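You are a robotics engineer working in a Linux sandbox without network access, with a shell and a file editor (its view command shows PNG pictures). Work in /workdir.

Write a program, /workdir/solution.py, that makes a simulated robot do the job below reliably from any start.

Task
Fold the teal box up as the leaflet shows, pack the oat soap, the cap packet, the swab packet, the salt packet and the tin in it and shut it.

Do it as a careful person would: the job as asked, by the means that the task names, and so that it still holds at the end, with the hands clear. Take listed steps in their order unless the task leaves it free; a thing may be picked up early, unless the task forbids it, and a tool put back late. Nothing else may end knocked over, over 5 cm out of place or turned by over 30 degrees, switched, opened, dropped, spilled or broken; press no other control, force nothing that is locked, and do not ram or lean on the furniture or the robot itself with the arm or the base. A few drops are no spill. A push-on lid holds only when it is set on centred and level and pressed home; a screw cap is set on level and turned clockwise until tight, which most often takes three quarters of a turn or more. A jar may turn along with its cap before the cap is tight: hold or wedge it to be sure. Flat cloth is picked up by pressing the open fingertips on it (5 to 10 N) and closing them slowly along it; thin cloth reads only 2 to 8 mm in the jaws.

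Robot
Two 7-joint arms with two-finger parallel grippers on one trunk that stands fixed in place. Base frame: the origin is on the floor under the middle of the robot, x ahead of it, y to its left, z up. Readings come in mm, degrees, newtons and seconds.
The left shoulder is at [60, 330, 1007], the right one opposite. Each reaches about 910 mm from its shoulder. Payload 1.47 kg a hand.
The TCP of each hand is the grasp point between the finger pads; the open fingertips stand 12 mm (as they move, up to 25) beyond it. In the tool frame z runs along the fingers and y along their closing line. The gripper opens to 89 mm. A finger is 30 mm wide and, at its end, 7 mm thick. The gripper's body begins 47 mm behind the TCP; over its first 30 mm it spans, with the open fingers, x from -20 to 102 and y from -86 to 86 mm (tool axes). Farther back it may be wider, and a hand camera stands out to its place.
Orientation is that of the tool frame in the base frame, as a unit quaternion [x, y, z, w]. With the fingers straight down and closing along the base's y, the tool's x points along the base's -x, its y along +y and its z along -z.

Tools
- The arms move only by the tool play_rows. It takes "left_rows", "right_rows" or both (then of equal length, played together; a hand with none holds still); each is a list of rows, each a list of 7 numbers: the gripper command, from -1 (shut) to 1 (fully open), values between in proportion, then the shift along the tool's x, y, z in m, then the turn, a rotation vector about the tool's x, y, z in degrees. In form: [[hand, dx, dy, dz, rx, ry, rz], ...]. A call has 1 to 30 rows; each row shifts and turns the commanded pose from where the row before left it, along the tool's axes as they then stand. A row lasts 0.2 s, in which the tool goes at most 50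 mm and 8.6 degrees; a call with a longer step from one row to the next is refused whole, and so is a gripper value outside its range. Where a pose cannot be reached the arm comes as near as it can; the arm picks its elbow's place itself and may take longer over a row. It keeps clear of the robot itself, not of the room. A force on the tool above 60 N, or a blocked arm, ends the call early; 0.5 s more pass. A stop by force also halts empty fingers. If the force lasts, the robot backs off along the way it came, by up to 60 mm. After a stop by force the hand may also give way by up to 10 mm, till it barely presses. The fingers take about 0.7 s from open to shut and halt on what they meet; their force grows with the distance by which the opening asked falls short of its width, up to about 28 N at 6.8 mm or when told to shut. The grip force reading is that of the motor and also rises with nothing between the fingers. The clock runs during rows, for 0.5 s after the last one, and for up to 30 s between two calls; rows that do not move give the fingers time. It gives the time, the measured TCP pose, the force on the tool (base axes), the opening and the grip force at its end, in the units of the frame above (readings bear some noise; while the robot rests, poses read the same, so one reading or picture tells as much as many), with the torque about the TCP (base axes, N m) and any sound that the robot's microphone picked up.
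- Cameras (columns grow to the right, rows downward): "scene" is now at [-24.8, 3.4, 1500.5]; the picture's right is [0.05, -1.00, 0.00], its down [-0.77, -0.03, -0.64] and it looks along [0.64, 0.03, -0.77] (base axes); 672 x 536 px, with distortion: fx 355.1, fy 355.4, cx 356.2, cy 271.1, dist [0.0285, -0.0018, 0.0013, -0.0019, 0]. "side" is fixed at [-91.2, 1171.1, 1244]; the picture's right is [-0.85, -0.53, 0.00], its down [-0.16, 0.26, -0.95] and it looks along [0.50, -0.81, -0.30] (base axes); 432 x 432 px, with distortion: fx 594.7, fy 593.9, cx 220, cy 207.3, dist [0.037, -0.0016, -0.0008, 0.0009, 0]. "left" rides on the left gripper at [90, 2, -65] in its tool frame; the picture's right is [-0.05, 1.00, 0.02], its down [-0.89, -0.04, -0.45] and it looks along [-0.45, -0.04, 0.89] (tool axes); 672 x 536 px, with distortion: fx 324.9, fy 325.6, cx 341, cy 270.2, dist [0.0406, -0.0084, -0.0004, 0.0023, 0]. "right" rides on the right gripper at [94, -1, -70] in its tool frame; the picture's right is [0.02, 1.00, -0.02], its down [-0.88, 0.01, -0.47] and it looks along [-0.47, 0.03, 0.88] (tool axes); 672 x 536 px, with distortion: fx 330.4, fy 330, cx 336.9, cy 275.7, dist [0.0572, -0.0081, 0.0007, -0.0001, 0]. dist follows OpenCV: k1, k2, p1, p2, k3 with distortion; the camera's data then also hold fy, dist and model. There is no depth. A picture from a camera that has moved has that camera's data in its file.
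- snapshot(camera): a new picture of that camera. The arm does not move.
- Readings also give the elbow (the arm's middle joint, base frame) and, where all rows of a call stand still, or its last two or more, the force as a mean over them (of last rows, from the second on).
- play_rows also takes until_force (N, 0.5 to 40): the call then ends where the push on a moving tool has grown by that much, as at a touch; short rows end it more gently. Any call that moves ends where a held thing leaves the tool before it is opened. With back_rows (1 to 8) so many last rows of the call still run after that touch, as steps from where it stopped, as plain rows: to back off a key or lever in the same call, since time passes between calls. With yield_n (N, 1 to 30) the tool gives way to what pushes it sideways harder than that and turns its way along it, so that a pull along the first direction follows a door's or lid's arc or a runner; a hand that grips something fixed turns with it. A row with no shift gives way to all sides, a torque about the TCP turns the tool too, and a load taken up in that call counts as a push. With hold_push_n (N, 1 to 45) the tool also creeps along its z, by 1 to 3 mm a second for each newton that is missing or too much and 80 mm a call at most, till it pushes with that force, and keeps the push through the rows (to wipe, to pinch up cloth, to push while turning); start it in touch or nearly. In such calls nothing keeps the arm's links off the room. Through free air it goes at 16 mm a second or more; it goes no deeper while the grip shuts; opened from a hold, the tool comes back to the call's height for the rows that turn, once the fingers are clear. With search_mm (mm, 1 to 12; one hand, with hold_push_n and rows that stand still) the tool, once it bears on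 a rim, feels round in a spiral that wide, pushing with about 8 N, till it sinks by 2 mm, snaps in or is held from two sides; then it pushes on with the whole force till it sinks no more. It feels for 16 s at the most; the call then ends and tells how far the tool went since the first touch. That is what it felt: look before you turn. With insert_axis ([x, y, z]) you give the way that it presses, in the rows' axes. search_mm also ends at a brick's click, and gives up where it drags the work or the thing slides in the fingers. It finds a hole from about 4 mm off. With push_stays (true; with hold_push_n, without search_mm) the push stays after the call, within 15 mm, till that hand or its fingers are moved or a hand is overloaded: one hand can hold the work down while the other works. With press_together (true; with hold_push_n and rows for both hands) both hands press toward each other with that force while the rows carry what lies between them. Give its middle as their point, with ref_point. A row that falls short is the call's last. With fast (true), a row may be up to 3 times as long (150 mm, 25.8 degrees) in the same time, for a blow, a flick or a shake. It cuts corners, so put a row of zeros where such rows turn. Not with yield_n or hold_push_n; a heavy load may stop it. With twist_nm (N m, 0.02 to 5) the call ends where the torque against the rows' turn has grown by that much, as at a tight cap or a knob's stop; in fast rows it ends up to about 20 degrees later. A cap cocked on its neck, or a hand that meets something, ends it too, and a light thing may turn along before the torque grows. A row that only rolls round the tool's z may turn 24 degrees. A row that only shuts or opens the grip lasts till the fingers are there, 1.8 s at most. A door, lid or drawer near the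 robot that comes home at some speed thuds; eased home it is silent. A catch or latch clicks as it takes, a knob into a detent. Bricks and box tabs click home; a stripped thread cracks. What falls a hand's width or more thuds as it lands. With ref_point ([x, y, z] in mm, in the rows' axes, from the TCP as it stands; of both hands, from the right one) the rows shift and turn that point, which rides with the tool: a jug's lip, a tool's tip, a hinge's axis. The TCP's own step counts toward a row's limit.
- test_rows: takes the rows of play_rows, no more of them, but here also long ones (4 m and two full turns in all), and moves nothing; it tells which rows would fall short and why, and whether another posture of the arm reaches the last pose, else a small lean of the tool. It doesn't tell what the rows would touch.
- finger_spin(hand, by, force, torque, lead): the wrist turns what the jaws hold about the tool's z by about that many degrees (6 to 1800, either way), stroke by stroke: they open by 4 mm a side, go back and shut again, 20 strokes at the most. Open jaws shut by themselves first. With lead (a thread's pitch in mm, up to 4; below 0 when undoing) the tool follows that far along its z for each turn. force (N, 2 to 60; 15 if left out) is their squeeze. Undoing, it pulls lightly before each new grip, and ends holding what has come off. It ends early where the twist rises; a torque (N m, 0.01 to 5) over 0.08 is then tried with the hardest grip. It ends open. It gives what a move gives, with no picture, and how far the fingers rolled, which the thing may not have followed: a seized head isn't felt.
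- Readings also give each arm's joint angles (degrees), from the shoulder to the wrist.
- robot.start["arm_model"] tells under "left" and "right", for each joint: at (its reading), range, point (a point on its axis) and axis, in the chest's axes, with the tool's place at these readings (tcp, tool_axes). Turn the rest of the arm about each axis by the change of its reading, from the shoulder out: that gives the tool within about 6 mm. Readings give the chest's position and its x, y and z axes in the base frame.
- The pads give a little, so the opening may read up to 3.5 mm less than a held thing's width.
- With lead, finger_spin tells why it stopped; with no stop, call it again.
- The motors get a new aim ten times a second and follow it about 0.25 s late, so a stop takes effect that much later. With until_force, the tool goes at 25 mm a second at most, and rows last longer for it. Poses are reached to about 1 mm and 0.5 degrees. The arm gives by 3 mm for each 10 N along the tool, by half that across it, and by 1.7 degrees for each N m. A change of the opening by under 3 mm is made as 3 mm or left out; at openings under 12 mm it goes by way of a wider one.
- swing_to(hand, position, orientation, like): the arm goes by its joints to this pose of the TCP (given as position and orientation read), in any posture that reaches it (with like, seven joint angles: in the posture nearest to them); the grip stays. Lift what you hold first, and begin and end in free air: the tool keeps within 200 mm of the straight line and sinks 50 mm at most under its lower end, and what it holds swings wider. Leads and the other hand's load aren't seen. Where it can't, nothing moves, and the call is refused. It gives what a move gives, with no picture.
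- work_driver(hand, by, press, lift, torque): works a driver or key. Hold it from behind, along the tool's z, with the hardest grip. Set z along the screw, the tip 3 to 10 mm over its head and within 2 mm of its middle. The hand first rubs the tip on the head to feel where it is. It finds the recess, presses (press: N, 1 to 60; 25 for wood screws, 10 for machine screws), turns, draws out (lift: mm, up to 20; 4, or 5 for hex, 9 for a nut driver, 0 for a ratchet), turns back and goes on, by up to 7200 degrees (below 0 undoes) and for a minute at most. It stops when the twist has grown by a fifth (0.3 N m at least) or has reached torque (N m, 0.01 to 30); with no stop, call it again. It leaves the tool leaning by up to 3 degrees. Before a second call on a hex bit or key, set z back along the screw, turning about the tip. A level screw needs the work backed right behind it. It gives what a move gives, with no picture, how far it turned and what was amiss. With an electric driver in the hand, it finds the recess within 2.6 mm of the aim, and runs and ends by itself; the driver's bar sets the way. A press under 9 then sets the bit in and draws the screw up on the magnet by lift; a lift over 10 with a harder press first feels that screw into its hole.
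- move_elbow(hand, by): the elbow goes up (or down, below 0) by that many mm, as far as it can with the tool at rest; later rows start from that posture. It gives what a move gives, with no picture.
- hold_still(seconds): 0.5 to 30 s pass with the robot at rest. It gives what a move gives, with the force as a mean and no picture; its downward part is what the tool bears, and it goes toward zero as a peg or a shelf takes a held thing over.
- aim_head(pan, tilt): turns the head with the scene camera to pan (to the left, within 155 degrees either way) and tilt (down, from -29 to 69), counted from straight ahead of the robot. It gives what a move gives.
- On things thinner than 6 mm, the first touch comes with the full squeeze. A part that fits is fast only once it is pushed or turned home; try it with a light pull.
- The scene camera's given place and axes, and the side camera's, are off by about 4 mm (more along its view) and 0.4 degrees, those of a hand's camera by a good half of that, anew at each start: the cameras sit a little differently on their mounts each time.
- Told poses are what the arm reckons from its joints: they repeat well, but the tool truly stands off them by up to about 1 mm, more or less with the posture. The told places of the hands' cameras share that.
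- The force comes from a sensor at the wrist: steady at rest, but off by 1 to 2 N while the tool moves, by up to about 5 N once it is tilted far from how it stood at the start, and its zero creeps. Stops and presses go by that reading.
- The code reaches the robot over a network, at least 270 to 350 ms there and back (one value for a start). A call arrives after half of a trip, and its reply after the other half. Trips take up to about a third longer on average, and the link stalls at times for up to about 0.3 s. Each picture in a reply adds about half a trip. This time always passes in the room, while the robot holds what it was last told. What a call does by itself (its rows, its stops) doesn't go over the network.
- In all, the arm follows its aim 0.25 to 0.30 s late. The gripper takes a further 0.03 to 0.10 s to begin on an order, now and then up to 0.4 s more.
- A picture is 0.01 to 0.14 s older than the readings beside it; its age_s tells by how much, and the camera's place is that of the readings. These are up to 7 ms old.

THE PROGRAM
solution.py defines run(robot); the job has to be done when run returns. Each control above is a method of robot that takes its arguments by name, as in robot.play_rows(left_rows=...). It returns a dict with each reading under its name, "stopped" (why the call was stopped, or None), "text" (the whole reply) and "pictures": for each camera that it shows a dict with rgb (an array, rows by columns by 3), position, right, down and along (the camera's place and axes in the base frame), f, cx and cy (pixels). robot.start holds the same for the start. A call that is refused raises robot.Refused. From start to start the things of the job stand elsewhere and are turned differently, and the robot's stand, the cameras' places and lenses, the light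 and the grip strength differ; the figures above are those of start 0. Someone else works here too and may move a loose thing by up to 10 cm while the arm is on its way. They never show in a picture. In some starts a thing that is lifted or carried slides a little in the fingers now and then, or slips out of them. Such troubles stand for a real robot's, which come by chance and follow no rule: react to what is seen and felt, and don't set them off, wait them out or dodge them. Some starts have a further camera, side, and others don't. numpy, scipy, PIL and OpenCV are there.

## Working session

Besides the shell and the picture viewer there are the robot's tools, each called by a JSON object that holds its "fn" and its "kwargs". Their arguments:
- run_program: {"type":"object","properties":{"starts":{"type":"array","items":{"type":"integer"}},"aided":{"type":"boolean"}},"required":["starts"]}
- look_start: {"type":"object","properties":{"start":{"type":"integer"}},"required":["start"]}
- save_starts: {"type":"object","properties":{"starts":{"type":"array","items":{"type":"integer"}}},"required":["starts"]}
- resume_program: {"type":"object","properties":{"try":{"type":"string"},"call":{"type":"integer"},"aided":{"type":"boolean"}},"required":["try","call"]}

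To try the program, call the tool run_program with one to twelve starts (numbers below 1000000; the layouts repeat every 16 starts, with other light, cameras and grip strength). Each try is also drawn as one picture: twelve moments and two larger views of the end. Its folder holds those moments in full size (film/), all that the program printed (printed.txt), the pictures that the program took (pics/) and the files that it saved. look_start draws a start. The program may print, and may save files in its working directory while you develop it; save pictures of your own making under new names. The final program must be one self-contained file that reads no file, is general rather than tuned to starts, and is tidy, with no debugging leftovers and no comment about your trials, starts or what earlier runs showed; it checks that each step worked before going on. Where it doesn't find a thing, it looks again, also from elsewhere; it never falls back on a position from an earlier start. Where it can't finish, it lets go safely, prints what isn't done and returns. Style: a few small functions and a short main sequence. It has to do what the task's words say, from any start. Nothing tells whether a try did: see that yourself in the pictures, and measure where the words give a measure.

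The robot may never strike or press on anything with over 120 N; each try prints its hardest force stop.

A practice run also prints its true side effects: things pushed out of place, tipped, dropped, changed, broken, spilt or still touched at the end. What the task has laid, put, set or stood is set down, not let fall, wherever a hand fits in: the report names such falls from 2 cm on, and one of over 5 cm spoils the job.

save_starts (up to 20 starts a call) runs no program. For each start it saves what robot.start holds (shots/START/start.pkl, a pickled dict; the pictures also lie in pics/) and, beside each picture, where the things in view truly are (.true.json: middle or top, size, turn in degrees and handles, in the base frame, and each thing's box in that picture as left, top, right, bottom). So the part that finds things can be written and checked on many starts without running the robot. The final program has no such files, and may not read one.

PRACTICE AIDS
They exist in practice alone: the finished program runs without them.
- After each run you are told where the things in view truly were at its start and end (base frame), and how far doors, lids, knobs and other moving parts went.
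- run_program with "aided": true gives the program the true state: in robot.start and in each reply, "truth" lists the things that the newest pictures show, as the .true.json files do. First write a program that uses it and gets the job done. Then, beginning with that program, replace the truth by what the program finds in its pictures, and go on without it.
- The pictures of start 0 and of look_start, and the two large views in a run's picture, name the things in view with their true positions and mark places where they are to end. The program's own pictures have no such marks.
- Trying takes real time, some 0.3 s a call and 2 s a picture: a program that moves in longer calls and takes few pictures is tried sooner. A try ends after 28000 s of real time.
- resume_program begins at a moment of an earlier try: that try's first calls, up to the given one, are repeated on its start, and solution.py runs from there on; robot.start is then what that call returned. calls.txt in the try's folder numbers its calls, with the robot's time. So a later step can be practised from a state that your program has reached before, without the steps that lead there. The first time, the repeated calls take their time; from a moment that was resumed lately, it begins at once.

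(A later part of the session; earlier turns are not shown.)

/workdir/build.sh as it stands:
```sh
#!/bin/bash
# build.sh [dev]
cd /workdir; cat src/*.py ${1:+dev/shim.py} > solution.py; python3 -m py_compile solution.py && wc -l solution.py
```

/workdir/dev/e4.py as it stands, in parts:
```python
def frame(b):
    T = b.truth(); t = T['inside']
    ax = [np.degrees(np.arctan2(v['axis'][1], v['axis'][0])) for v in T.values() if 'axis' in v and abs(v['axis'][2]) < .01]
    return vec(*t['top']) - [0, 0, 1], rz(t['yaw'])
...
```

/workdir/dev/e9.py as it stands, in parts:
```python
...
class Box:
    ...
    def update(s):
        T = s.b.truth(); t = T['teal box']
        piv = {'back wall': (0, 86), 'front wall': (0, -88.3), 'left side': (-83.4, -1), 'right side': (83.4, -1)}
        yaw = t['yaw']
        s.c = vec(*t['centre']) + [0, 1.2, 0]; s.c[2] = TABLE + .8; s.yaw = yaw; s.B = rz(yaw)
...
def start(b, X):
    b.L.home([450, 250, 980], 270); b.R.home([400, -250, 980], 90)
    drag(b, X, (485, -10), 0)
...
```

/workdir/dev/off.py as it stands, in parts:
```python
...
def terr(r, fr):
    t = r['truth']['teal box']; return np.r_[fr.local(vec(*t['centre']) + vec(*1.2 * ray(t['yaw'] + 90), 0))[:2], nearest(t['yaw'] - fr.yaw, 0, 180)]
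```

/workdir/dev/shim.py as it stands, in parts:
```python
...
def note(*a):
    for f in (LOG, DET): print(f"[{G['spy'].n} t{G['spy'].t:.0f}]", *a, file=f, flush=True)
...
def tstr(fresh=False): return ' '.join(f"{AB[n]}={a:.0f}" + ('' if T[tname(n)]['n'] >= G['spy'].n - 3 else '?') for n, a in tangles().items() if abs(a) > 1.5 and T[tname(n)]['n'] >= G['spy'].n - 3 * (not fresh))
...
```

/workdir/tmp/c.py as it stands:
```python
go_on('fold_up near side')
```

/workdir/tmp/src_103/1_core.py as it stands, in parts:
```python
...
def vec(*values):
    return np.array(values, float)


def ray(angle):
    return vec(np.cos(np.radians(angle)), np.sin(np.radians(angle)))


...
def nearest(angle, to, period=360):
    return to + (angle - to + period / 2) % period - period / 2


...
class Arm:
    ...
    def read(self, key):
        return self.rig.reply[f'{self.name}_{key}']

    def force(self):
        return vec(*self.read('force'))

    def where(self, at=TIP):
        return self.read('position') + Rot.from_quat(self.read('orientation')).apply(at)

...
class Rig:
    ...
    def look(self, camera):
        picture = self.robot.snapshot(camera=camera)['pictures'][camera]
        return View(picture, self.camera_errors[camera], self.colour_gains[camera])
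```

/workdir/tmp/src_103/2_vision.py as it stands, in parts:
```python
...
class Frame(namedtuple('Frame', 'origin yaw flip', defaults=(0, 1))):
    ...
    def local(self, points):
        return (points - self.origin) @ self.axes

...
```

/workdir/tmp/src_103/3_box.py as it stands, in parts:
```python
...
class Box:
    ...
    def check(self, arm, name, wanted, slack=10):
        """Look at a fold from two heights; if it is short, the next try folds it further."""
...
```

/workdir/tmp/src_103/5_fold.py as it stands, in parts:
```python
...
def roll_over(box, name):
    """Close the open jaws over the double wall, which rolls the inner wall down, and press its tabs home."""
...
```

```bash
cd /workdir && awk '/===== wedge_up/{f=1} /===== fold_up far wing/{exit} f' runs/104_start5009/detail.txt | sed 's/ q\[[^]]*\]//g; s/(array//; s/[fn]BE=[0-9]* //g' | cut -c1-200 | tail -42; awk '$2>520 && $2<720' runs/103_start5009/calls.txt | awk '{printf "%s %s %s%s | ", $1,$2,$4,$5}'
```

```text
303 t617 catch_edge/bear R [ -1.2 -211.4 -0.6] F[ 0.3 -2.5 4.8] g0 fS=89 nS=89 nFE=91 ([ 1.4,  3.3, -0.7]), -0.1, 0)
304 t618 catch_edge/bear R [ -1.3 -211.4 -0.5] F[ -0.5 -10.7 6.1] g0 fS=89 nS=89 nFE=91 ([ 1.4,  3.3, -0.7]), -0.1, 0)
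305 t620 prise/rub R [ -1.8 -210.4 4.2] F[ 0.9 -9. 0.7] g0 fS=89 WT=3 IW=3 nS=89 nFE=91 ([ 1.4,  3.3, -0.7]), -0.1, 0)
306 t622 prise/bear R [ -2. -209.7 4.5] F[ 0.7 -9.8 0.6] g0 fS=89 WT=3 IW=3 nS=89 nFE=91 ([ 1.2,  4.3, -0.7]), -0.1, 0)
307 t626 prise/rub R [ -1. -179.1 47.1] F[-0.2 -3.4 5.1] g0 fS=89 WT=11 IW=55 nS=89 nFE=91 ([ 2.2,  4.4, -0.7]), -0.1, 0)
308 t628 wedge_up/prise R [ -0.9 -216. 3.4] F[0.4 0. 0.4] g0 fS=89 IW=25 nS=89 nFE=91 ([ 1.4,  3.3, -0.7]), -0.1, 0)
309 t635 persist/wedge_up R [ -1.1 -84. 66.9] F[ 0.2 -0.7 2. ] g0 fFE=92 FW=78 WT=12 IW=62 nS=89 nFE=91 ([ 2.2,  4.4, -0.7]), -0.1, 0)
310 t637 persist/wedge_up R [ -1. -80.7 66.8] F[ 0.9 -0.3 2. ] g0 fFE=92 FW=81 WT=11 IW=63 nS=89 nFE=91 ([ 2.2,  4.4, -0.7]), -0.1, 0)
311 t641 persist/wedge_up R [ -1.3 -173. 73.7] F[-0.1 -0. 0. ] g0 fS=89 FW=41 IW=33 nS=89 nFE=91 ([ 2.4,  3.4, -0.7]), -0.1, 0)
312 t643 lift/rise R [ -1.1 -173.6 110. ] F[-0.2 -0.1 0. ] g0 fS=89 FW=41 IW=33 nS=89 nFE=91 ([ 2.4,  3.4, -0.7]), -0.1, 0)
314 t645 lift/rise R [ -0.6 -173.6 170.6] F[0.2 0.2 0. ] g0 fS=89 fFE=92 FW=41 IW=33 nS=89 nFE=91 ([ 2.4,  3.4, -0.7]), -0.1, 0)
[315 t645] measure front wall 42.0 | fS=89 fFE=92 FW=41 IW=33 nS=89 nFE=91 nBE=96
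[315 t645] ===== crease wall top
316 t647 crease/visit R [ -1. -172.7 73.7] F[-0.3 -0. -0.1] g0 fS=89 FW=41 IW=33 nS=89 nFE=91 ([ 2.4,  3.4, -0.7]), -0.1, 0)
317 t650 visit/feel_to R [ -0.7 -173.3 53.7] F[-0.2 -0. -0.1] g0 fS=89 FW=41 IW=33 nS=89 nFE=91 ([ 2.4,  3.4, -0.7]), -0.1, 0)
318 t654 persist/crease R [ 0. -91.1 61.2] F[-0.6 -2. 5.4] g0 fFE=92 FW=90 WT=13 IW=57 nS=89 nFE=91 ([ 2.4,  3.4, -0.7]), -0.1, 0)
319 t655 bear/bear R [ 0.2 -90.5 60.4] F[ 0.1 -3.4 7. ] g0 fFE=92 FW=90 WT=15 IW=62 nS=89 nFE=91 ([ 2.4,  3.4, -0.7]), -0.1, 0)
320 t657 bear/bear R [ -0.3 -89.6 58.8] F[ 1.5 -3.3 7.8] g0 fFE=92 FW=90 WT=23 IW=63 nS=89 nFE=91 ([ 2.4,  3.4, -0.7]), -0.1, 0)
321 t659 bear/bear R [ -0.2 -87. 56.4] F[ 1.9 -4.4 13.2] g0 fFE=95 FW=91 WT=61 IW=40 nS=89 nFE=95 ([ 2.4,  3.4, -0.7]), -0.1, 0)
322 t660 bear/bear R [ 0.1 -85.8 55. ] F[ -0.2 -10.9 23.9] g0 fFE=96 FW=91 WT=79 IW=27 nS=89 nFE=96 ([ 2.4,  3.4, -0.7]), -0.1, 0)
323 t666 bear/bear R [ 0. -85.4 54.2] F[ 0.1 -10.4 32.5] g0 fFE=95 FW=91 WT=87 IW=21 nS=90 nFE=96 ([ 2.4,  3.4, -0.7]), -0.1, 0)
324 t671 bear/bear R [ 0. -85.4 54. ] F[ 0.7 -9.2 34.1] g0 fFE=95 FW=91 WT=91 IW=22 nS=91 nFE=95 ([ 2.4,  3.4, -0.7]), -0.1, 0)
325 t673 lift/rise R [ -1.2 -87.6 109.7] F[0.4 0.3 0. ] g0 fS=89 FW=52 WT=53 IW=31 nS=89 nFE=91 ([ 2.4,  3.4, -0.7]), -0.1, 0)
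327 t675 lift/rise R [ -1.1 -88. 170.2] F[ 0.3 0.1 -0.1] g0 fS=89 fFE=92 WT=53 IW=31 nS=89 nFE=91 ([ 2.4,  3.4, -0.7]), -0.1, 0)
[328 t675] measure front wall 55.5 | fS=89 fFE=92 FW=52 WT=53 IW=31 nS=89 nFE=91 nBE=96
[328 t675] ===== roll_over inner wall
329 t680 roll_over/visit R [ 0.1 -99.4 117.9] F[-0.1 -0.3 -0.2] g80 fS=89 FW=52 WT=53 IW=31 nS=89 nFE=91 ([ 2.4,  3.4, -0.7]), -0.1, 0)
330 t684 visit/feel_to R [ -0.2 -98.9 43. ] F[-0.4 -0.2 -0.4] g80 fFE=92 FW=52 WT=53 IW=32 nS=89 nFE=91 ([ 1.4,  3.3, -0.7]), -0.1, 0)
331 t691 roll_over/close L [-3. 45.8 6.7] F[ 0.4 2.8 28.9] g0 R [ -0.1 -75.9 19.3] F[-0.8 0.5 1.3] g28 fFE=90 FW=88 WT=80 IW=70 nS=90 nFE=90 ([ 1.5,  2.3, -0.7]), -0.1, 0)
332 t694 roll_over/close L [-3. 45.3 6.7] F[ 0.8 1.8 28.8] g0 R [ 0.4 -79.4 14.2] F[-1.5 2.5 8.8] g17 fFE=90 FW=89 WT=92 IW=74 nS=90 nFE=90 ([ 1.6,  1.3, -0.7]), -0.1, 0)
333 t697 roll_over/close L [-3. 45.1 6.7] F[ 1.5 0.9 28.2] g0 R [ 1.1 -84.7 13.8] F[-2.4 2.2 10.4] g6 fFE=90 FW=90 WT=74 IW=106 nS=89 nFE=90 ([ 1.6,  1.3, -0.7]), -0.1, 0)
334 t700 press_home/bear R [ 1.2 -84.7 13.8] F[ 1.4 -0.4 18.1] g6 fFE=90 FW=90 WT=75 IW=105 nS=89 nFE=90 ([ 1.6,  1.3, -0.7]), -0.1, 0)
335 t704 press_home/bear R [ 1.1 -84.6 13.6] F[-1.4 -0.9 27.7] g6 fFE=90 FW=90 WT=76 IW=104 nS=89 nFE=90 ([ 1.6,  1.3, -0.7]), -0.1, 0)
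[336 t707]   !! ['press_home', 'bear'] heard: click, click
336 t707 press_home/bear R [ 1. -84.9 12.5] F[ 0.1 0.1 33.1] g6 fFE=90 FW=90 WT=88 IW=92 nS=89 nFE=90 ([ 1.6,  1.3, -0.7]), -0.1, 0)
337 t709 persist/roll_over R [ 1. -84.8 12.4] F[1.4 1.3 5.3] g6 fFE=90 FW=90 WT=88 IW=92 nS=89 nFE=90 ([ 1.6,  1.3, -0.7]), -0.1, 0)
338 t710 persist/roll_over R [ -1.7 -85. 10. ] F[0.4 0.6 0.1] g24 fFE=90 FW=90 WT=87 IW=92 nS=89 nFE=90 ([ 1.6,  1.3, -0.7]), -0.1, 0)
339 t712 lift/rise R [ -1.5 -85.3 110.1] F[0.4 0.6 0.1] g24 fS=89 FW=90 WT=87 IW=92 nS=89 nFE=90 ([ 1.6,  1.3, -0.7]), -0.1, 0)
341 t714 lift/rise R [ -1.8 -85.2 169.8] F[0.7 0.2 0. ] g24 fS=89 FW=90 WT=87 IW=92 nS=89 nFE=90 ([ 1.6,  1.3, -0.7]), -0.1, 0)
[342 t714] measure front wall 91.5 | fS=89 FW=90 WT=87 IW=92 nS=89 nFE=90 nBE=96
343 t719 roll_over/visit R [ -0.3 -85.8 78.8] F[0.3 0.4 0.2] g0 fFE=90 FW=90 WT=87 IW=92 nS=89 nFE=90 ([ 1.6,  1.3, -0.7]), -0.1, 0)
344 t721 visit/feel_to R [ -0.5 -86. 58.2] F[0.5 0.6 0.3] g0 fFE=90 FW=90 WT=87 IW=92 nS=89 nFE=90 ([ 1.6,  1.3, -0.7]), -0.1, 0)
247 520.7 play_rows | 248 522.0 play_rows | 249 523.1 play_rows | 250 524.3 play_rows | 251 525.6 play_rows | 252 526.6 play_rows | 253 528.7 play_rows | 254 530.2 play_rows | 255 532.4 play_rows | 256 534.3 play_rows | 257 535.6 play_rows | 258 536.6 play_rows | 259 537.9 play_rows | 260 539.1 play_rows | 261 540.2 play_rows | 262 542.2 play_rows | 263 545.9 play_rows | 264 548.5 play_rows | 265 555.4 play_rows | 266 557.5 play_rows | 267 562.3 play_rows | 268 563.8 play_rows | 269 564.1 snapshot | 270 565.9 play_rows | 271 566.2 snapshot | 272 568.3 play_rows | 273 570.7 play_rows | 274 574.8 play_rows | 275 576.2 play_rows | 276 577.9 play_rows | 277 579.8 play_rows | 278 581.4 play_rows | 279 586.9 play_rows | 280 591.9 play_rows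 | 281 594.2 play_rows | 282 594.5 snapshot | 283 596.4 play_rows | 284 596.7 snapshot | 285 601.3 play_rows | 286 605.1 play_rows | 287 612.0 play_rows | 288 614.7 play_rows | 289 616.0 play_rows | 290 619.5 play_rows | 291 623.1 play_rows | 292 626.6 play_rows | 293 629.8 play_rows | 294 633.1 play_rows | 295 635.2 play_rows | 296 637.0 play_rows | 297 638.9 play_rows | 298 639.2 snapshot | 299 641.0 play_rows | 300 641.4 snapshot | 301 643.6 play_rows | 302 646.6 swing_to | 303 648.0 hold_still | 304 649.9 play_rows | 305 652.2 play_rows | 306 654.6 play_rows | 307 658.8 swing_to | 308 660.1 hold_still | 309 660.4 snapshot | 310 663.6 swing_to | 311 664.9 hold_still | 312 667.1 swing_to | 313 668.4 hold_still | 314 668.7 snapshot | 315 669.2 snapshot | 316 669.7 snapshot | 317 671.8 snapshot | 318 672.3 snapshot | 319 672.8 snapshot | 320 674.9 swing_to | 321 676.3 hold_still | 322 677.3 swing_to | 323 678.6 hold_still | 324 679.0 snapshot | 325 679.4 snapshot | 326 679.9 snapshot | 327 682.7 swing_to | 328 684.0 hold_still | 329 687.9 play_rows | 330 691.6 play_rows | 331 693.9 play_rows | 332 695.3 play_rows | 333 695.6 snapshot | 334 696.1 snapshot | 335 700.2 play_rows | 336 704.0 play_rows | 337 710.9 play_rows | 338 713.8 play_rows | 339 717.2 play_rows | 
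```

```bash
cd /workdir && cat > tmp/pre.py <<'EOF'
def true_frame():
    t = T['teal box']; c = vec(*t['centre']) + vec(*1.2 * ray(t['yaw'] + 90), 0)
    box.frame = box.frame._replace(origin=vec(*c[:2], box.frame.origin[2]), yaw=nearest(t['yaw'], box.frame.yaw, 180))
def st(tag):
    note(tag, *[x for a in (box.front, box.rear) for x in (box.frame.local(a.where()), 'F', a.force() @ box.frame.axes, 'g', a.read('finger_gap'))], tstr(), terr(box.frame))
EOF
(cat tmp/pre.py; cat <<'EOF'
true_frame(); st('start')
box.angles.update({'wall top': 52, 'inner wall': 25})
box.check(box.front, 'front wall', 50, 15); st('after')
roll_over(box, 'inner wall')
EOF
) > tmp/c.py; python3 dev/res.py 104_start5009 324 tmp/c.py
```

```text
1517 solution.py
```

{"fn": "resume_program", "kwargs": {"try": "103_start5009", "call": 280, "aided": true}}

```text
start 5009: the program ran to its end; ended at 645 s after 22 calls; force stops 0; side effects: guest box is still touched; picture: runs/105_start5009/film.png
truly, at the start (base frame, mm): teal box middle [609.0, -215.0, 746.0], turned -15.0 degrees; oat soap middle [825.0, 206.0, 755.0], turned 73.0 degrees; teal box inside top [609.0, -214.0, 747.0], turned -15.0 degrees; cap packet middle [539.0, -588.0, 754.0], turned -31.0 degrees; swab packet middle [454.0, -450.0, 754.0], turned 98.0 degrees; salt packet middle [597.0, 237.0, 755.0], turned -133.0 degrees; tin middle [754.0, -457.0, 755.0], turned -32.0 degrees; teal box left lid wing middle [569.0, 32.0, 746.0], turned to 0.0 degrees (shut 90.0, open 0.0); teal box left back ear middle [531.0, -77.0, 746.0], turned to 0.0 degrees (shut 90.0, open 0.0); teal box left side middle [502.0, -187.0, 746.0], turned to -0.0 degrees (shut 90.0, open 0.0); teal box lid middle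 [666.0, 2.0, 746.0], turned to 0.0 degrees (shut 90.0, open 0.0); teal box back wall middle [638.0, -104.0, 746.0], turned to -0.0 degrees (shut 90.0, open 0.0)
truly, at the end (base frame, mm): teal box middle [518.0, -120.0, 746.0], turned -6.0 degrees; oat soap middle [825.0, 206.0, 755.0], turned 73.0 degrees; teal box inside top [519.0, -119.0, 747.0], turned -6.0 degrees; cap packet middle [539.0, -588.0, 754.0], turned -31.0 degrees; swab packet middle [454.0, -450.0, 754.0], turned 98.0 degrees; salt packet middle [609.0, 348.0, 755.0], turned -132.0 degrees; tin middle [754.0, -457.0, 755.0], turned -32.0 degrees; teal box wall top middle [509.0, -204.0, 801.0], turned to 87.3 degrees (shut 90.0, open 0.0); teal box inner wall middle [509.0, -201.0, 774.0], turned to 91.9 degrees (shut 90.0, open 0.0); teal box front wall middle [509.0, -207.0, 774.0], turned to 89.5 degrees (shut 90.0, open 0.0); teal box left back ear middle [473.0, -30.0, 774.0], turned to 90.7 degrees (shut 90.0, open 0.0); teal box back wall middle [531.0, -6.0, 747.0], turned to 0.3 degrees (shut 90.0, open 0.0); teal box right back ear middle [582.0, -41.0, 773.0], turned to 88.8 degrees (shut 90.0, open 0.0); teal box left front ear middle [455.0, -198.0, 774.0], turned to 89.6 degrees (shut 90.0, open 0.0); teal box right front ear middle [563.0, -210.0, 773.0], turned to 89.6 degrees (shut 90.0, open 0.0); teal box left side middle [435.0, -110.0, 774.0], turned to 89.1 degrees (shut 90.0, open 0.0)
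truly, parts that move: teal box left lid wing turns from 90 (shut) to 0 (open) degrees: 0 at the start, 0 to 0 on the way, 0 at the end; teal box left back ear turns from 90 (shut) to 0 (open) degrees: 0 at the start, -31.2 to 157.3 on the way, 90.7 at the end; teal box left side turns from 90 (shut) to 0 (open) degrees: -0 at the start, -0 to 151 on the way, 89.1 at the end; teal box lid turns from 90 (shut) to 0 (open) degrees: 0 at the start, -0.5 to 0 on the way, -0 at the end; teal box back wall turns from 90 (shut) to 0 (open) degrees: -0 at the start, -0 to 0.4 on the way, 0.3 at the end; teal box inner wall turns from 90 (shut) to 0 (open) degrees: -0 at the start, -0 to 104.8 on the way, 91.9 at the end; teal box left front ear turns from 90 (shut) to 0 (open) degrees: -0 at the start, -31.3 to 163.9 on the way, 89.6 at the end; teal box right side turns from 90 (shut) to 0 (open) degrees: -0 at the start, -0 to 153.4 on the way, 89.7 at the end
```

```bash
cd /workdir; cat $(ls -d runs/*_start5009 | tail -1)/detail.txt | sed 's/ q\[[^]]*\]//g; s/(array//; s/[fn]BE=[0-9]* //g; s/  */ /g' | cut -c1-220
```

```text
[325 t593] start [ -0.5 -85.3 54.1] F [-0.3 -9.8 35. ] g 0.0 [-6.1 42. 6.7] F [ 1. 4.3 30.3] g 0.0 fFE=99 FW=91 WT=90 IW=15 nS=91 nFE=98 ([ 0. , 0. , -0.7]), 0.0, 0)
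326 t596 lift/rise R [ -0.1 -87.8 109.9] F[0.2 0.4 0.4] g0 fS=90 FW=52 WT=52 IW=34 nS=89 nFE=94 ([ 0. , 0. , -0.7]), 0.0, 0)
328 t598 lift/rise R [ 2.1 -87.9 170.7] F[0.3 0.1 0.3] g0 fS=90 fFE=89 WT=52 IW=34 nS=89 nFE=94 ([ 0.1, -1. , -0.7]), 0.0, 0)
[329 t598] measure front wall 51.0 | fS=90 fFE=89 FW=52 WT=52 IW=34 nS=89 nFE=94 nBE=91
[329 t598] after [ 2.1 -87.9 170.7] F [0.3 0.1 0.3] g 0.0 [-6.1 41.9 6.7] F [ 0.2 4.2 30.7] g 0.0 fS=90 fFE=89 FW=52 WT=52 IW=34 nS=89 nFE=94 ([-0.9, -1.1, -0.7]), 0.0, 0)
330 t603 roll_over/visit R [ -0.9 -100.5 114.7] F[-0.1 -0.1 -0.7] g80 fS=90 FW=52 WT=52 IW=34 nS=89 nFE=94 ([-0.9, -1.1, -0.7]), 0.0, 0)
331 t607 visit/feel_to R [ -2.5 -100.3 41.7] F[-0.1 -0.4 -0.4] g80 fFE=89 FW=52 WT=52 IW=34 nS=89 nFE=94 ([-0.9, -1.1, -0.7]), 0.0, 0)
332 t614 roll_over/close L [-6.1 41.5 6.7] F[ 0.4 3.8 30.9] g0 R [ -3.8 -76.9 17.2] F[-1.2 -0.1 1.5] g27 fFE=90 FW=90 WT=89 IW=61 nS=89 nFE=90 ([-0.9, -1.1, -0.7]), 0.0, 0)
333 t617 roll_over/close L [-6. 41.6 6.5] F[ 0.6 3.1 30.5] g0 R [ -2.4 -82. 12.8] F[-3.1 -0.6 10.7] g17 fFE=90 FW=89 WT=93 IW=72 nS=90 nFE=90 ([ 0.1, -1. , -0.7]), 1.0, 0)
334 t620 roll_over/close L [-5.8 41.5 6.5] F[ 0.7 3.1 30.9] g0 R [ -1.9 -87.3 12.3] F[-3.6 -1.2 14.2] g6 fFE=90 FW=90 WT=76 IW=105 nS=89 nFE=90 ([ 0.1, -1. , -0.7]), 1.0, 0)
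335 t623 press_home/bear R [ -2. -87.5 11.8] F[ 2.2 -0.1 13. ] g6 fFE=90 FW=90 WT=79 IW=102 nS=89 nFE=90 ([ 0.1, -1. , -0.7]), 1.0, 0)
336 t627 press_home/bear R [ -2. -87.4 10.9] F[-1.2 -1. 26.7] g6 fFE=90 FW=90 WT=82 IW=98 nS=89 nFE=90 ([ 0.1, -1. , -0.7]), 1.0, 0)
[337 t630] !! ['press_home', 'bear'] heard: click, click
337 t630 press_home/bear R [ -1.9 -87.5 10.2] F[-1.8 -0.6 36.1] g6 fFE=90 FW=90 WT=88 IW=92 nS=89 nFE=90 ([ 0.1, -1. , -0.7]), 1.0, 0)
338 t632 roll_over R [ -2. -87.6 10. ] F[0.1 2.4 3. ] g6 fFE=90 FW=90 WT=88 IW=92 nS=89 nFE=90 ([ 0.1, -1. , -0.7]), 1.0, 0)
339 t634 roll_over R [ -4.5 -90. 7.2] F[0.1 0.2 0.2] g24 fFE=90 FW=90 WT=87 IW=92 nS=89 nFE=90 ([-0.8, -2.1, -0.7]), 1.0, 0)
340 t636 lift/rise R [ -2.1 -90.8 109.8] F[-0. 0.3 0.1] g24 fS=90 FW=90 WT=87 IW=92 nS=89 nFE=90 ([-0.8, -2.1, -0.7]), 1.0, 0)
342 t638 lift/rise R [ -0.3 -90.1 169.7] F[ 0.2 0.2 -0.1] g24 fS=90 FW=90 WT=87 IW=92 nS=89 nFE=90 ([-0.8, -2.1, -0.7]), 1.0, 0)
[343 t638] measure front wall 88.5 | fS=90 FW=90 WT=87 IW=92 nS=89 nFE=90 nBE=91
344 t643 roll_over/visit R [ -1.1 -87.7 76.1] F[0.4 0.2 0.2] g0 fFE=90 FW=90 WT=87 IW=92 nS=89 nFE=90 ([-0.8, -2.1, -0.7]), 1.0, 0)
345 t644 visit/feel_to R [ -1.7 -87.5 56.3] F[0.4 0.3 0.4] g0 fFE=90 FW=90 WT=87 IW=92 nS=89 nFE=90 ([-0.8, -2.1, -0.7]), 1.0, 0)
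[346 t644] END fS=90 fFE=90 FW=90 WT=87 IW=92 nS=89 nFE=90 nBE=91
```

```bash
cd /workdir && (cat tmp/pre.py; cat <<'EOF'
true_frame(); st('start'); note(robot.start['stopped'], robot.start['text'][-300:])
box.rig.look('left'); box.rig.look('right'); st('seen')
EOF
) > tmp/c.py; python3 dev/res.py 104_start5009 333 tmp/c.py; for d in runs/{094,098,102,104}_start*; do echo -n "$(basename $d) "; grep -A3 "===== roll_over" $d/detail.txt | grep feel_to | head -1 | sed 's/.*(array//' | tr '\n' ' '; grep -E "roll_over/close" $d/detail.txt | sed 's/.* R /R /' | grep -o -E "g[0-9]+ q|WT=[0-9]+|IW=[0-9]+" | tr -d 'q' | tr '\n' ' '; echo; done
```

```text
1517 solution.py
094_start423 ([ 1.8,  2.7, -0. ]), -0.5, 0) g27  WT=77 IW=77 g17  WT=88 IW=80 g6  WT=76 IW=104 
094_start424 ([ 0.5,  1.9, -0.5]), -0.4, 0) g28  WT=73 IW=77 g16  WT=88 IW=80 g6  WT=76 IW=105 
094_start425 ([-1.2,  1.4, -0. ]), -0.4, 0) g28  WT=86 IW=64 g17  WT=98 IW=66 g13  WT=81 IW=90 g12  WT=78 IW=95 g6  WT=74 IW=106 
094_start426 ([ 0.1,  2.5, -0.4]), -0.4, 0) g28  WT=88 IW=63 g17  WT=98 IW=66 g15  WT=89 IW=78 g15  WT=87 IW=81 g12  WT=81 IW=90 g12  WT=78 IW=94 g10  WT=75 IW=100 g6  WT=76 IW=104 
094_start427 ([ 0.9,  0.6, -0.3]), 0.2, 0) g28  WT=90 IW=59 g18  WT=95 IW=69 g16  WT=90 IW=76 g15  WT=86 IW=82 g14  WT=81 IW=89 g8  WT=73 IW=106 g6  WT=76 IW=104 
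094_start428 ([ 0.4, -0.2, -0.2]), -0.3, 0) g28  WT=87 IW=62 g18  WT=93 IW=73 g16  WT=88 IW=80 g16  WT=86 IW=83 g15  WT=84 IW=86 g14  WT=82 IW=88 g13  WT=79 IW=93 g12  WT=77 IW=96 g11  WT=75 IW=99 g6  WT=74 IW=106 
094_start429 ([0.7, 1.4, 0.1]), -0.1, 0) g28  WT=94 IW=54 g18  WT=99 IW=64 g14  WT=84 IW=86 g14  WT=82 IW=88 g13  WT=81 IW=90 g12  WT=79 IW=93 g6  WT=75 IW=105 
094_start430 ([ 0.5,  1.8, -0.1]), -0.3, 0) g28  WT=80 IW=72 g16  WT=90 IW=78 g6  WT=76 IW=104 
098_start431 ([3.3, 3.1, 0.3]), -0.3, 0) g36  WT=6 IW=118 g16  WT=62 IW=106 g17  WT=62 IW=105 g6  WT=65 IW=115 
098_start432 
098_start433 ([ 2.1,  2.5, -0.6]), -0.7, 0) g28  WT=82 IW=70 g17  WT=87 IW=80 g6  WT=74 IW=106 
098_start434 ([0. , 2.4, 0.2]), 0.1, 0) g26  WT=98 IW=50 g18  WT=99 IW=64 g6  WT=80 IW=100 
098_start435 ([ 0. ,  2.2, -0.9]), 0.0, 0) g28  WT=80 IW=72 g17  WT=91 IW=76 g6  WT=76 IW=105 
098_start436 ([ 0.6,  1.3, -0.1]), -0.4, 0) g28  WT=98 IW=51 g18  WT=99 IW=64 g15  WT=88 IW=80 g15  WT=86 IW=83 g14  WT=84 IW=85 g11  WT=77 IW=96 g6  WT=77 IW=104 
098_start438 ([-0.3,  2.3, -0.3]), 0.0, 0) g0  WT=98 IW=50 g0  WT=98 IW=66 g0  WT=80 IW=100 
098_start5003 ([-0.1,  1.5, -0.2]), -0.3, 0) g28  WT=85 IW=62 g17  WT=90 IW=76 g15  WT=86 IW=83 g15  WT=84 IW=86 g14  WT=82 IW=88 g11  WT=76 IW=98 g6  WT=75 IW=105 
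102_start433 ([ 2.1,  3.6, -1. ]), -0.8, 0) g28  WT=92 IW=58 g18  WT=98 IW=65 g6  WT=77 IW=104 
102_start437 ([ 1.2,  3.8, -0.5]), -0.6, 0) g28  WT=94 IW=53 g18  WT=99 IW=64 g13  WT=81 IW=90 g12  WT=79 IW=93 g6  WT=75 IW=106 
102_start439 ([0.6, 0.8, 0.2]), 0.1, 0) g27  WT=92 IW=55 g19  WT=101 IW=61 g17  WT=97 IW=68 g16  WT=95 IW=71 g16  WT=93 IW=73 g16  WT=91 IW=75 g15  WT=90 IW=77 g15  WT=88 IW=79 g14  WT=86 IW=82 g14  WT=84 IW=85 
102_start440 ([ 2.1,  3.1, -0.9]), 0.1, 0) g28  WT=69 IW=83 g16  WT=87 IW=82 g6  WT=75 IW=105 
102_start441 ([ 0.2,  1.8, -0. ]), -0.8, 0) g28  WT=82 IW=69 g17  WT=93 IW=73 g15  WT=86 IW=83 g14  WT=84 IW=85 g8  WT=73 IW=106 g6  WT=77 IW=104 
102_start442 ([ 0.2,  3.3, -1.2]), 0.2, 0) g28  WT=77 IW=74 g16  WT=91 IW=76 g6  WT=75 IW=106 
102_start443 ([ 0.7,  1.9, -0.2]), -0.6, 0) g28  WT=87 IW=63 g18  WT=96 IW=68 g16  WT=90 IW=77 g16  WT=88 IW=80 g15  WT=86 IW=83 g14  WT=84 IW=86 g12  WT=79 IW=92 g11  WT=77 IW=97 g6  WT=76 IW=105 
102_start444 ([-0.7,  1.5, -0.1]), -0.5, 0) g28  WT=73 IW=78 g17  WT=86 IW=82 g6  WT=74 IW=106 
104_start5009 ([ 1.4,  3.3, -0.7]), -0.1, 0) g28  WT=80 IW=70 g17  WT=92 IW=74 g6  WT=74 IW=106 
104_start5010 ([-0.8,  2. ,  0.2]), -0.4, 0) g28  WT=92 IW=57 g18  WT=98 IW=65 g17  WT=92 IW=74 g16  WT=90 IW=77 g16  WT=88 IW=80 g15  WT=86 IW=83 g14  WT=82 IW=89 g13  WT=80 IW=92 g12  WT=77 IW=96 g6  WT=75 IW=105 
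104_start5013 ([1.2, 2.8, 0.8]), -0.3, 0) g28  WT=82 IW=68 g17  WT=92 IW=74 g6  WT=76 IW=104 
104_start5016 ([ 3.3,  2.9, -0.2]), -0.4, 0) g28  WT=98 IW=50 g18  WT=98 IW=66 g6  WT=76 IW=104 
```

{"fn": "resume_program", "kwargs": {"try": "103_start5009", "call": 290, "aided": true}}

```text
start 5009: the program ran to its end; ended at 622 s after 4 calls; force stops 0; side effects: guest box is still touched; guest box front is still touched; guest box inner is still touched; picture: runs/106_start5009/film.png
truly, at the start (base frame, mm): teal box middle [609.0, -215.0, 746.0], turned -15.0 degrees; oat soap middle [825.0, 206.0, 755.0], turned 73.0 degrees; teal box inside top [609.0, -214.0, 747.0], turned -15.0 degrees; cap packet middle [539.0, -588.0, 754.0], turned -31.0 degrees; swab packet middle [454.0, -450.0, 754.0], turned 98.0 degrees; salt packet middle [597.0, 237.0, 755.0], turned -133.0 degrees; tin middle [754.0, -457.0, 755.0], turned -32.0 degrees; teal box left lid wing middle [569.0, 32.0, 746.0], turned to 0.0 degrees (shut 90.0, open 0.0); teal box left back ear middle [531.0, -77.0, 746.0], turned to 0.0 degrees (shut 90.0, open 0.0); teal box left side middle [502.0, -187.0, 746.0], turned to -0.0 degrees (shut 90.0, open 0.0); teal box lid middle [666.0, 2.0, 746.0], turned to 0.0 degrees (shut 90.0, open 0.0); teal box back wall middle [638.0, -104.0, 746.0], turned to -0.0 degrees (shut 90.0, open 0.0)
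truly, at the end (base frame, mm): teal box middle [519.0, -125.0, 746.0], turned -6.0 degrees; oat soap middle [825.0, 206.0, 755.0], turned 73.0 degrees; teal box inside top [519.0, -124.0, 747.0], turned -6.0 degrees; cap packet middle [539.0, -588.0, 754.0], turned -31.0 degrees; swab packet middle [454.0, -450.0, 754.0], turned 98.0 degrees; salt packet middle [609.0, 348.0, 755.0], turned -132.0 degrees; tin middle [754.0, -457.0, 755.0], turned -32.0 degrees; teal box inner wall middle [509.0, -207.0, 776.0], turned to 118.6 degrees (shut 90.0, open 0.0); teal box front wall middle [509.0, -211.0, 774.0], turned to 90.2 degrees (shut 90.0, open 0.0); teal box wall top middle [509.0, -209.0, 802.0], turned to 61.3 degrees (shut 90.0, open 0.0); teal box left front ear middle [455.0, -203.0, 774.0], turned to 89.7 degrees (shut 90.0, open 0.0); teal box left back ear middle [473.0, -35.0, 774.0], turned to 90.6 degrees (shut 90.0, open 0.0); teal box right front ear middle [563.0, -215.0, 773.0], turned to 89.7 degrees (shut 90.0, open 0.0); teal box back wall middle [532.0, -11.0, 747.0], turned to 0.0 degrees (shut 90.0, open 0.0); teal box right back ear middle [583.0, -46.0, 773.0], turned to 88.7 degrees (shut 90.0, open 0.0); teal box left side middle [435.0, -115.0, 774.0], turned to 88.7 degrees (shut 90.0, open 0.0)
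truly, parts that move: teal box left lid wing turns from 90 (shut) to 0 (open) degrees: 0 at the start, 0 to 0 on the way, 0 at the end; teal box left back ear turns from 90 (shut) to 0 (open) degrees: 0 at the start, 0 to 90.7 on the way, 90.6 at the end; teal box left side turns from 90 (shut) to 0 (open) degrees: -0 at the start, -0 to 91.6 on the way, 88.7 at the end; teal box lid turns from 90 (shut) to 0 (open) degrees: 0 at the start, 0 to 0 on the way, 0 at the end; teal box back wall turns from 90 (shut) to 0 (open) degrees: -0 at the start, -0 to 0.4 on the way, 0 at the end; teal box wall top turns from 90 (shut) to 0 (open) degrees: 89.6 at the start, 5.5 to 89.6 on the way, 61.3 at the end; teal box inner wall turns from 90 (shut) to 0 (open) degrees: 15.2 at the start, 15.2 to 118.6 on the way, 118.6 at the end; teal box front wall turns from 90 (shut) to 0 (open) degrees: 90.8 at the start, 49.7 to 90.8 on the way, 90.2 at the end
```

```bash
cd /workdir; cat $(ls -d runs/*_start5009 | tail -1)/detail.txt | sed 's/ q\[[^]]*\]//g; s/(array//; s/[fn]BE=[0-9]* //g; s/  */ /g' | cut -c1-260
```

```text
[334 t621] start [ -4.7 -86. 9.7] F [ 0.6 -2.2 0.2] g 6.4 [-5.4 45.8 6.7] F [-0.4 2.5 33.8] g 0.0 fFE=90 FW=90 WT=61 IW=119 nS=89 nFE=90 ([ 0. , 0. , -0.7]), 0.0, 0)
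[334 t621] None elbow: [186.9, -285.0, 1272.0]
left joints allow a turn about the tool's z of: [330.0, -90.0]
right joints allow a turn about the tool's z of: [190.0, -240.0]
chest position: [-0.6, 0.0, 1007.0]
chest axes: [[1.0, 0.0, 0.0006], [0.0, 1.0, -0.0001], [-0.0006, 0.0001, 1.0]]
head pan, tilt: [0.1, 52.0]
[336 t621] seen [ -4.7 -86. 9.7] F [ 0.6 -2.2 0.2] g 6.4 [-5.4 45.8 6.7] F [-0.4 2.5 33.8] g 0.0 fFE=90 FW=90 WT=61 IW=119 nS=89 nFE=90 ([ 0. , 0. , -0.7]), 0.0, 0)
[337 t621] END fFE=90 FW=90 WT=61 IW=119 nS=89 nFE=90 nBE=91
```

```bash
cd /workdir && awk '/===== crease/{f=1} /===== fold_up far wing/{exit} f' runs/098_start431/detail.txt | sed 's/ q\[[^]]*\]//g; s/(array//; s/[fn]BE=[0-9]* //g' | cut -c1-220; cat dev/off.py
```

```text
[285 t612] ===== crease wall top
286 t614 crease/visit R [ 0.3 -174.9 73.1] F[-0.1 0.5 -1.3] g0 fS=90 FW=42 WT=3 IW=32 nS=90 nFE=92 ([2.3, 2.9, 0.3]), -0.3, 0)
287 t616 visit/feel_to R [ -0.3 -174.6 53.7] F[ 0.1 0.7 -1.1] g0 fS=90 FW=42 WT=3 IW=32 nS=90 nFE=92 ([2.3, 2.9, 0.3]), -0.3, 0)
288 t620 persist/crease R [ 0.8 -92.7 60.5] F[-1.5 -3.6 6.4] g0 fFE=91 FW=90 WT=15 IW=56 nS=90 nFE=92 ([2.3, 2.9, 0.3]), -0.3, 0)
289 t621 bear/bear R [ 0.7 -92.4 60.2] F[-0.6 -4. 7. ] g0 fFE=91 FW=91 WT=17 IW=57 nS=90 nFE=92 ([2.3, 2.9, 0.3]), -0.3, 0)
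290 t623 bear/bear R [ 0.9 -91.5 58.9] F[ 0.7 -2.8 7.9] g0 fFE=91 FW=90 WT=24 IW=59 nS=90 nFE=92 ([2.3, 2.9, 0.3]), -0.3, 0)
291 t625 bear/bear R [ 0.7 -89.4 56.8] F[ 3.2 -4.7 12.7] g0 fFE=92 FW=91 WT=55 IW=40 nS=90 nFE=92 ([2.3, 2.9, 0.3]), -0.3, 0)
292 t626 bear/bear R [ 0.8 -87.9 54.5] F[ 1.2 -9.3 21.2] g0 fFE=94 FW=91 WT=86 IW=30 nS=90 nFE=95 ([2.3, 2.9, 0.3]), -0.3, 0)
293 t632 bear/bear R [ 0.9 -87.4 54.1] F[ -0.4 -11. 32.7] g0 fFE=93 FW=91 WT=92 IW=26 nS=90 nFE=94 ([2.3, 2.9, 0.3]), -0.3, 0)
294 t637 bear/bear R [ 1.1 -87.2 53.7] F[ -2.8 -10.7 37.6] g0 fFE=93 FW=91 WT=92 IW=26 nS=90 nFE=94 ([2.2, 3.9, 0.3]), -0.3, 0)
295 t642 bear/bear R [ 1.1 -86.9 53.7] F[ 0.8 -10.2 35.5] g0 fFE=93 FW=91 WT=92 IW=26 nS=90 nFE=94 ([3.2, 4.1, 0.3]), -0.3, 0)
296 t644 lift/rise R [ -0.9 -89.8 110. ] F[0.5 0.1 0.2] g0 fS=90 FW=52 WT=54 IW=29 nS=90 nFE=92 ([3.2, 4.1, 0.3]), -0.3, 0)
298 t646 lift/rise R [ -1. -90.7 169.9] F[ 0.4 0. -0.1] g0 fS=90 fFE=91 WT=54 IW=29 nS=90 nFE=92 ([3.2, 4.1, 0.3]), -0.3, 0)
[299 t646] measure front wall 55.5 | fS=90 fFE=91 FW=52 WT=54 IW=29 nS=90 nFE=92 nBE=92
[299 t646] ===== roll_over inner wall
300 t652 roll_over/visit R [ 0.5 -100.6 116.4] F[-0.2 1.4 -2.6] g80 fS=90 FW=52 WT=54 IW=29 nS=90 nFE=92 ([3.3, 3.1, 0.3]), -0.3, 0)
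301 t656 visit/feel_to R [ 0.8 -100.5 42.1] F[-0. 1.2 -2.6] g80 fFE=91 FW=49 WT=55 IW=32 nS=90 nFE=92 ([3.3, 3.1, 0.3]), -0.3, 0)
302 t662 roll_over/close L [-0.8 44.7 7. ] F[ 1.1 1. 29.7] g0 R [ 3.1 -72.5 34.2] F[-10.5 1.8 32. ] g36 fFE=93 FW=83 WT=6 IW=118 nS=92 nFE=94 ([4.3, 3.2, 0.3]), -0.3, 0)
[303 t665]   !! ['roll_over', 'close'] stopped in row 7 (right hand): the held thing left the tool; the commanded pose is now the measured one
303 t665 roll_over/close L [-0.5 44.4 7.7] F[-0.8 1.1 2. ] g0 R [ 1.3 -83.1 10.6] F[ 0.2 -0.5 0. ] g16 fFE=90 FW=89 WT=62 IW=106 nS=91 nFE=90 ([ 4.8, -1.8,  0.3]), 0.7, 0)
304 t666 roll_over/close L [-0.7 44.5 7.2] F[ 1.7 0.3 33.2] g0 R [ -0. -82.4 10.5] F[ 1.1 -3.6 -0.9] g17 fFE=90 FW=90 WT=62 IW=105 nS=90 nFE=90 ([ 3.9, -1.9,  0.3]), -0.3, 0)
305 t670 roll_over/close L [-1.1 45. 7.2] F[ 1. 1.5 33.8] g0 R [ -0.3 -87.1 10.2] F[ 0.4 -3. 0. ] g6 fFE=90 FW=90 WT=65 IW=115 nS=90 nFE=90 ([ 3.8, -0.9,  0.3]), -0.3, 0)
306 t674 press_home/bear R [ -0.2 -87.2 6.9] F[0.6 0.7 9.6] g6 fFE=90 FW=90 WT=68 IW=112 nS=90 nFE=90 ([ 3.8, -0.9,  0.3]), -0.3, 0)
307 t677 press_home/bear R [ -0.1 -87.2 6.8] F[-1.5 -0.9 28.1] g6 fFE=90 FW=90 WT=69 IW=111 nS=90 nFE=90 ([ 3.8, -0.9,  0.3]), -0.3, 0)
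308 t680 press_home/bear R [ -0.2 -87.1 6.2] F[-0.2 -1.4 32.7] g6 fFE=90 FW=90 WT=77 IW=104 nS=90 nFE=90 ([ 3.8, -0.9,  0.3]), -0.3, 0)
[309 t684]   !! ['press_home', 'bear'] heard: click, click
309 t684 press_home/bear R [ -0. -87.3 4.8] F[-1.1 -0.7 37.9] g6 fFE=90 FW=90 WT=89 IW=91 nS=90 nFE=90 ([ 3.8, -0.9,  0.3]), -0.3, 0)
310 t686 persist/roll_over R [ -0.5 -87.6 4.7] F[3. 3.3 4.4] g6 fFE=90 FW=90 WT=89 IW=91 nS=90 nFE=90 ([ 3.8, -0.9,  0.3]), -0.3, 0)
311 t688 persist/roll_over R [ -1. -87.5 5.2] F[ 0.2 -0.2 0. ] g24 fFE=90 FW=90 WT=88 IW=91 nS=90 nFE=90 ([ 3.8, -0.9,  0.3]), -0.3, 0)
312 t690 lift/rise R [ -4.9 -91.3 105.1] F[ 0. -0.3 -0.5] g24 fS=90 FW=90 WT=88 IW=91 nS=90 nFE=90 ([ 3.8, -0.9,  0.3]), -0.3, 0)
314 t692 lift/rise R [ -4.6 -90.6 170.1] F[ 0.3 -0.1 -0.2] g24 fS=90 FW=90 WT=88 IW=91 nS=90 nFE=90 ([ 3.8, -0.9,  0.3]), -0.3, 0)
[315 t692] measure front wall 88.5 | fS=90 FW=90 WT=88 IW=91 nS=90 nFE=90 nBE=92
316 t696 roll_over/visit R [ -0.9 -86.2 79.8] F[ 0.3 -0.1 -0.2] g0 fFE=90 FW=90 WT=88 IW=91 nS=90 nFE=90 ([ 3.8, -0.9,  0.3]), -0.3, 0)
317 t698 visit/feel_to R [ 0.2 -84.9 60.6] F[ 0.4 0. -0.1] g0 fFE=90 FW=90 WT=88 IW=91 nS=90 nFE=90 ([ 3.8, -0.9,  0.3]), -0.3, 0)
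import glob, pickle, time, json, sys
for f in sorted(glob.glob('/workdir/src/*.py')): exec(compile(open(f).read(), f, 'exec'))
np.set_printoptions(suppress=True, precision=1, linewidth=200)
NAMES=('oat soap', 'cap packet', 'swab packet', 'salt packet', 'tin')
def survey(n):
    D = pickle.load(open(f'/workdir/data/s{n}.pkl', 'rb'))
    M = {c: np.zeros(9) for c in ('left', 'right', 'scene')}
    for d in D: d['view'] = View(d['pic'], M[d['cam']], np.ones(3))
    return D, M, D[0]['truth']
def true_frame(T):
    ax=[]; 
    for k,t in T.items():
        if 'axis' in t: ax.append(nearest(bearing(t['axis']),T['teal box']['yaw'],90))
    P={'lid':(0,223.5),'lid flap':(0,329.9),'back wall':(0,113),'front wall':(0,-115.3),'wall top':(0,-144.7),'inner wall':(0,-173.3),'left side':(-110,-1.1),'right side':(110,-1.1)}
    A=np.array([P[k] for k in P if 'teal box '+k in T]); B=np.array([T['teal box '+k]['centre'][:2] for k in P if 'teal box '+k in T])
    a=(A-A.mean(0))@[1,1j]; b=(B-B.mean(0))@[1,1j]; yaw=np.degrees(np.angle((b*a.conj()).sum()))
    o=B.mean(0)-spin(UP,yaw).apply([*A.mean(0),0])[:2]
    z=(T['teal box']['centre'][2]+sum(T['teal box']['foot_top_z']))/3
    return Frame(vec(*o,z),nearest(yaw,0,180),1 if abs(yaw)<90 else -1)

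def calibrated(n):
    D,M,T=survey(n); C=pickle.load(open('/workdir/data/cal.pkl','rb'))
    for k in M: M[k][:]=C[n][1][k]
    return D,T,Frame(*C[n][0])

def rec(run):
    d = glob.glob(f'/workdir/runs/{run}')[0]
    R, E, *GA = pickle.load(open(d + '/rec.pkl', 'rb')); GA = GA[0] if GA else {}
    for r in R: r['E'] = E; r['GA'] = GA
    if not GA:
        for r in [r for r in R if not r['box']]:
            v = view(r); GA[r['cam']] = (TEAL / np.median(v.rgb[tealness(v) > .5], 0)) ** .6
    return R
def view(r):
    p = dict(r['pic']); p['rgb'] = cv2.imdecode(p['rgb'], 1); return View(p, np.r_[r['E'][r['cam']], 0, 0][:9], r.get('GA', {}).get(r['cam'], np.ones(3)))
def sheet(ims, cols, sc=.5, labels=None):
    ims = [cv2.resize(np.ascontiguousarray(i[..., ::-1]), None, fx=sc, fy=sc, interpolation=cv2.INTER_AREA) for i in ims]
    for i, l in zip(ims, labels or []): cv2.putText(i, str(l), (4, 14), 0, .45, (0, 0, 255), 1)
    ims += [ims[0] * 0] * (-len(ims) % cols)
    cv2.imwrite('/workdir/tmp/a.png', np.vstack([np.hstack(ims[i:i + cols]) for i in range(0, len(ims), cols)]))
def draw(r, frame=None, angles=None):
    v = view(r); im = np.ascontiguousarray(v.picture['rgb']).copy()
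    fr = frame or Frame(*r['box'][0])
    for f in box_faces(angles or r['box'][1]): cv2.polylines(im, [np.int32(np.clip(v.project(fr.world(f)), -3000, 3000))], True, (255, 0, 0), 1)
    return im
def show(run, ns, cols=3, sc=.6):
    R = [r for r in rec(run) if r['n'] in ns]
    sheet([draw(r) for r in R], cols, sc, [f"{r['n']} {r['cam']}" for r in R])
def tang(r, name):
    T = r['truth']; far, near = ('right', 'left') if abs(T['teal box']['yaw']) < 90 else ('left', 'right')
    t = T.get('teal box ' + name.replace('far', far).replace('near', near).replace('wing', 'lid wing').replace('flap', 'lid flap'))
    return t['now'] if t else np.nan
class FakeRig: arms = (0, 1)
def fake_box(r):
    b = Box(FakeRig, None, Frame(*r['box'][0])); b.angles.update(r['box'][1])
    if r.get('site'): s = r['site']; b.site = Site(Frame(*s[0]), s[1], Frame(*s[2]), Frame(*s[3]), s[4])
    return b
def terr(r, fr):
    t = r['truth']['teal box']; return np.r_[fr.local(vec(*t['centre']) + vec(*1.2 * ray(t['yaw'] + 90), 0))[:2], nearest(t['yaw'] - fr.yaw, 0, 180)]
```

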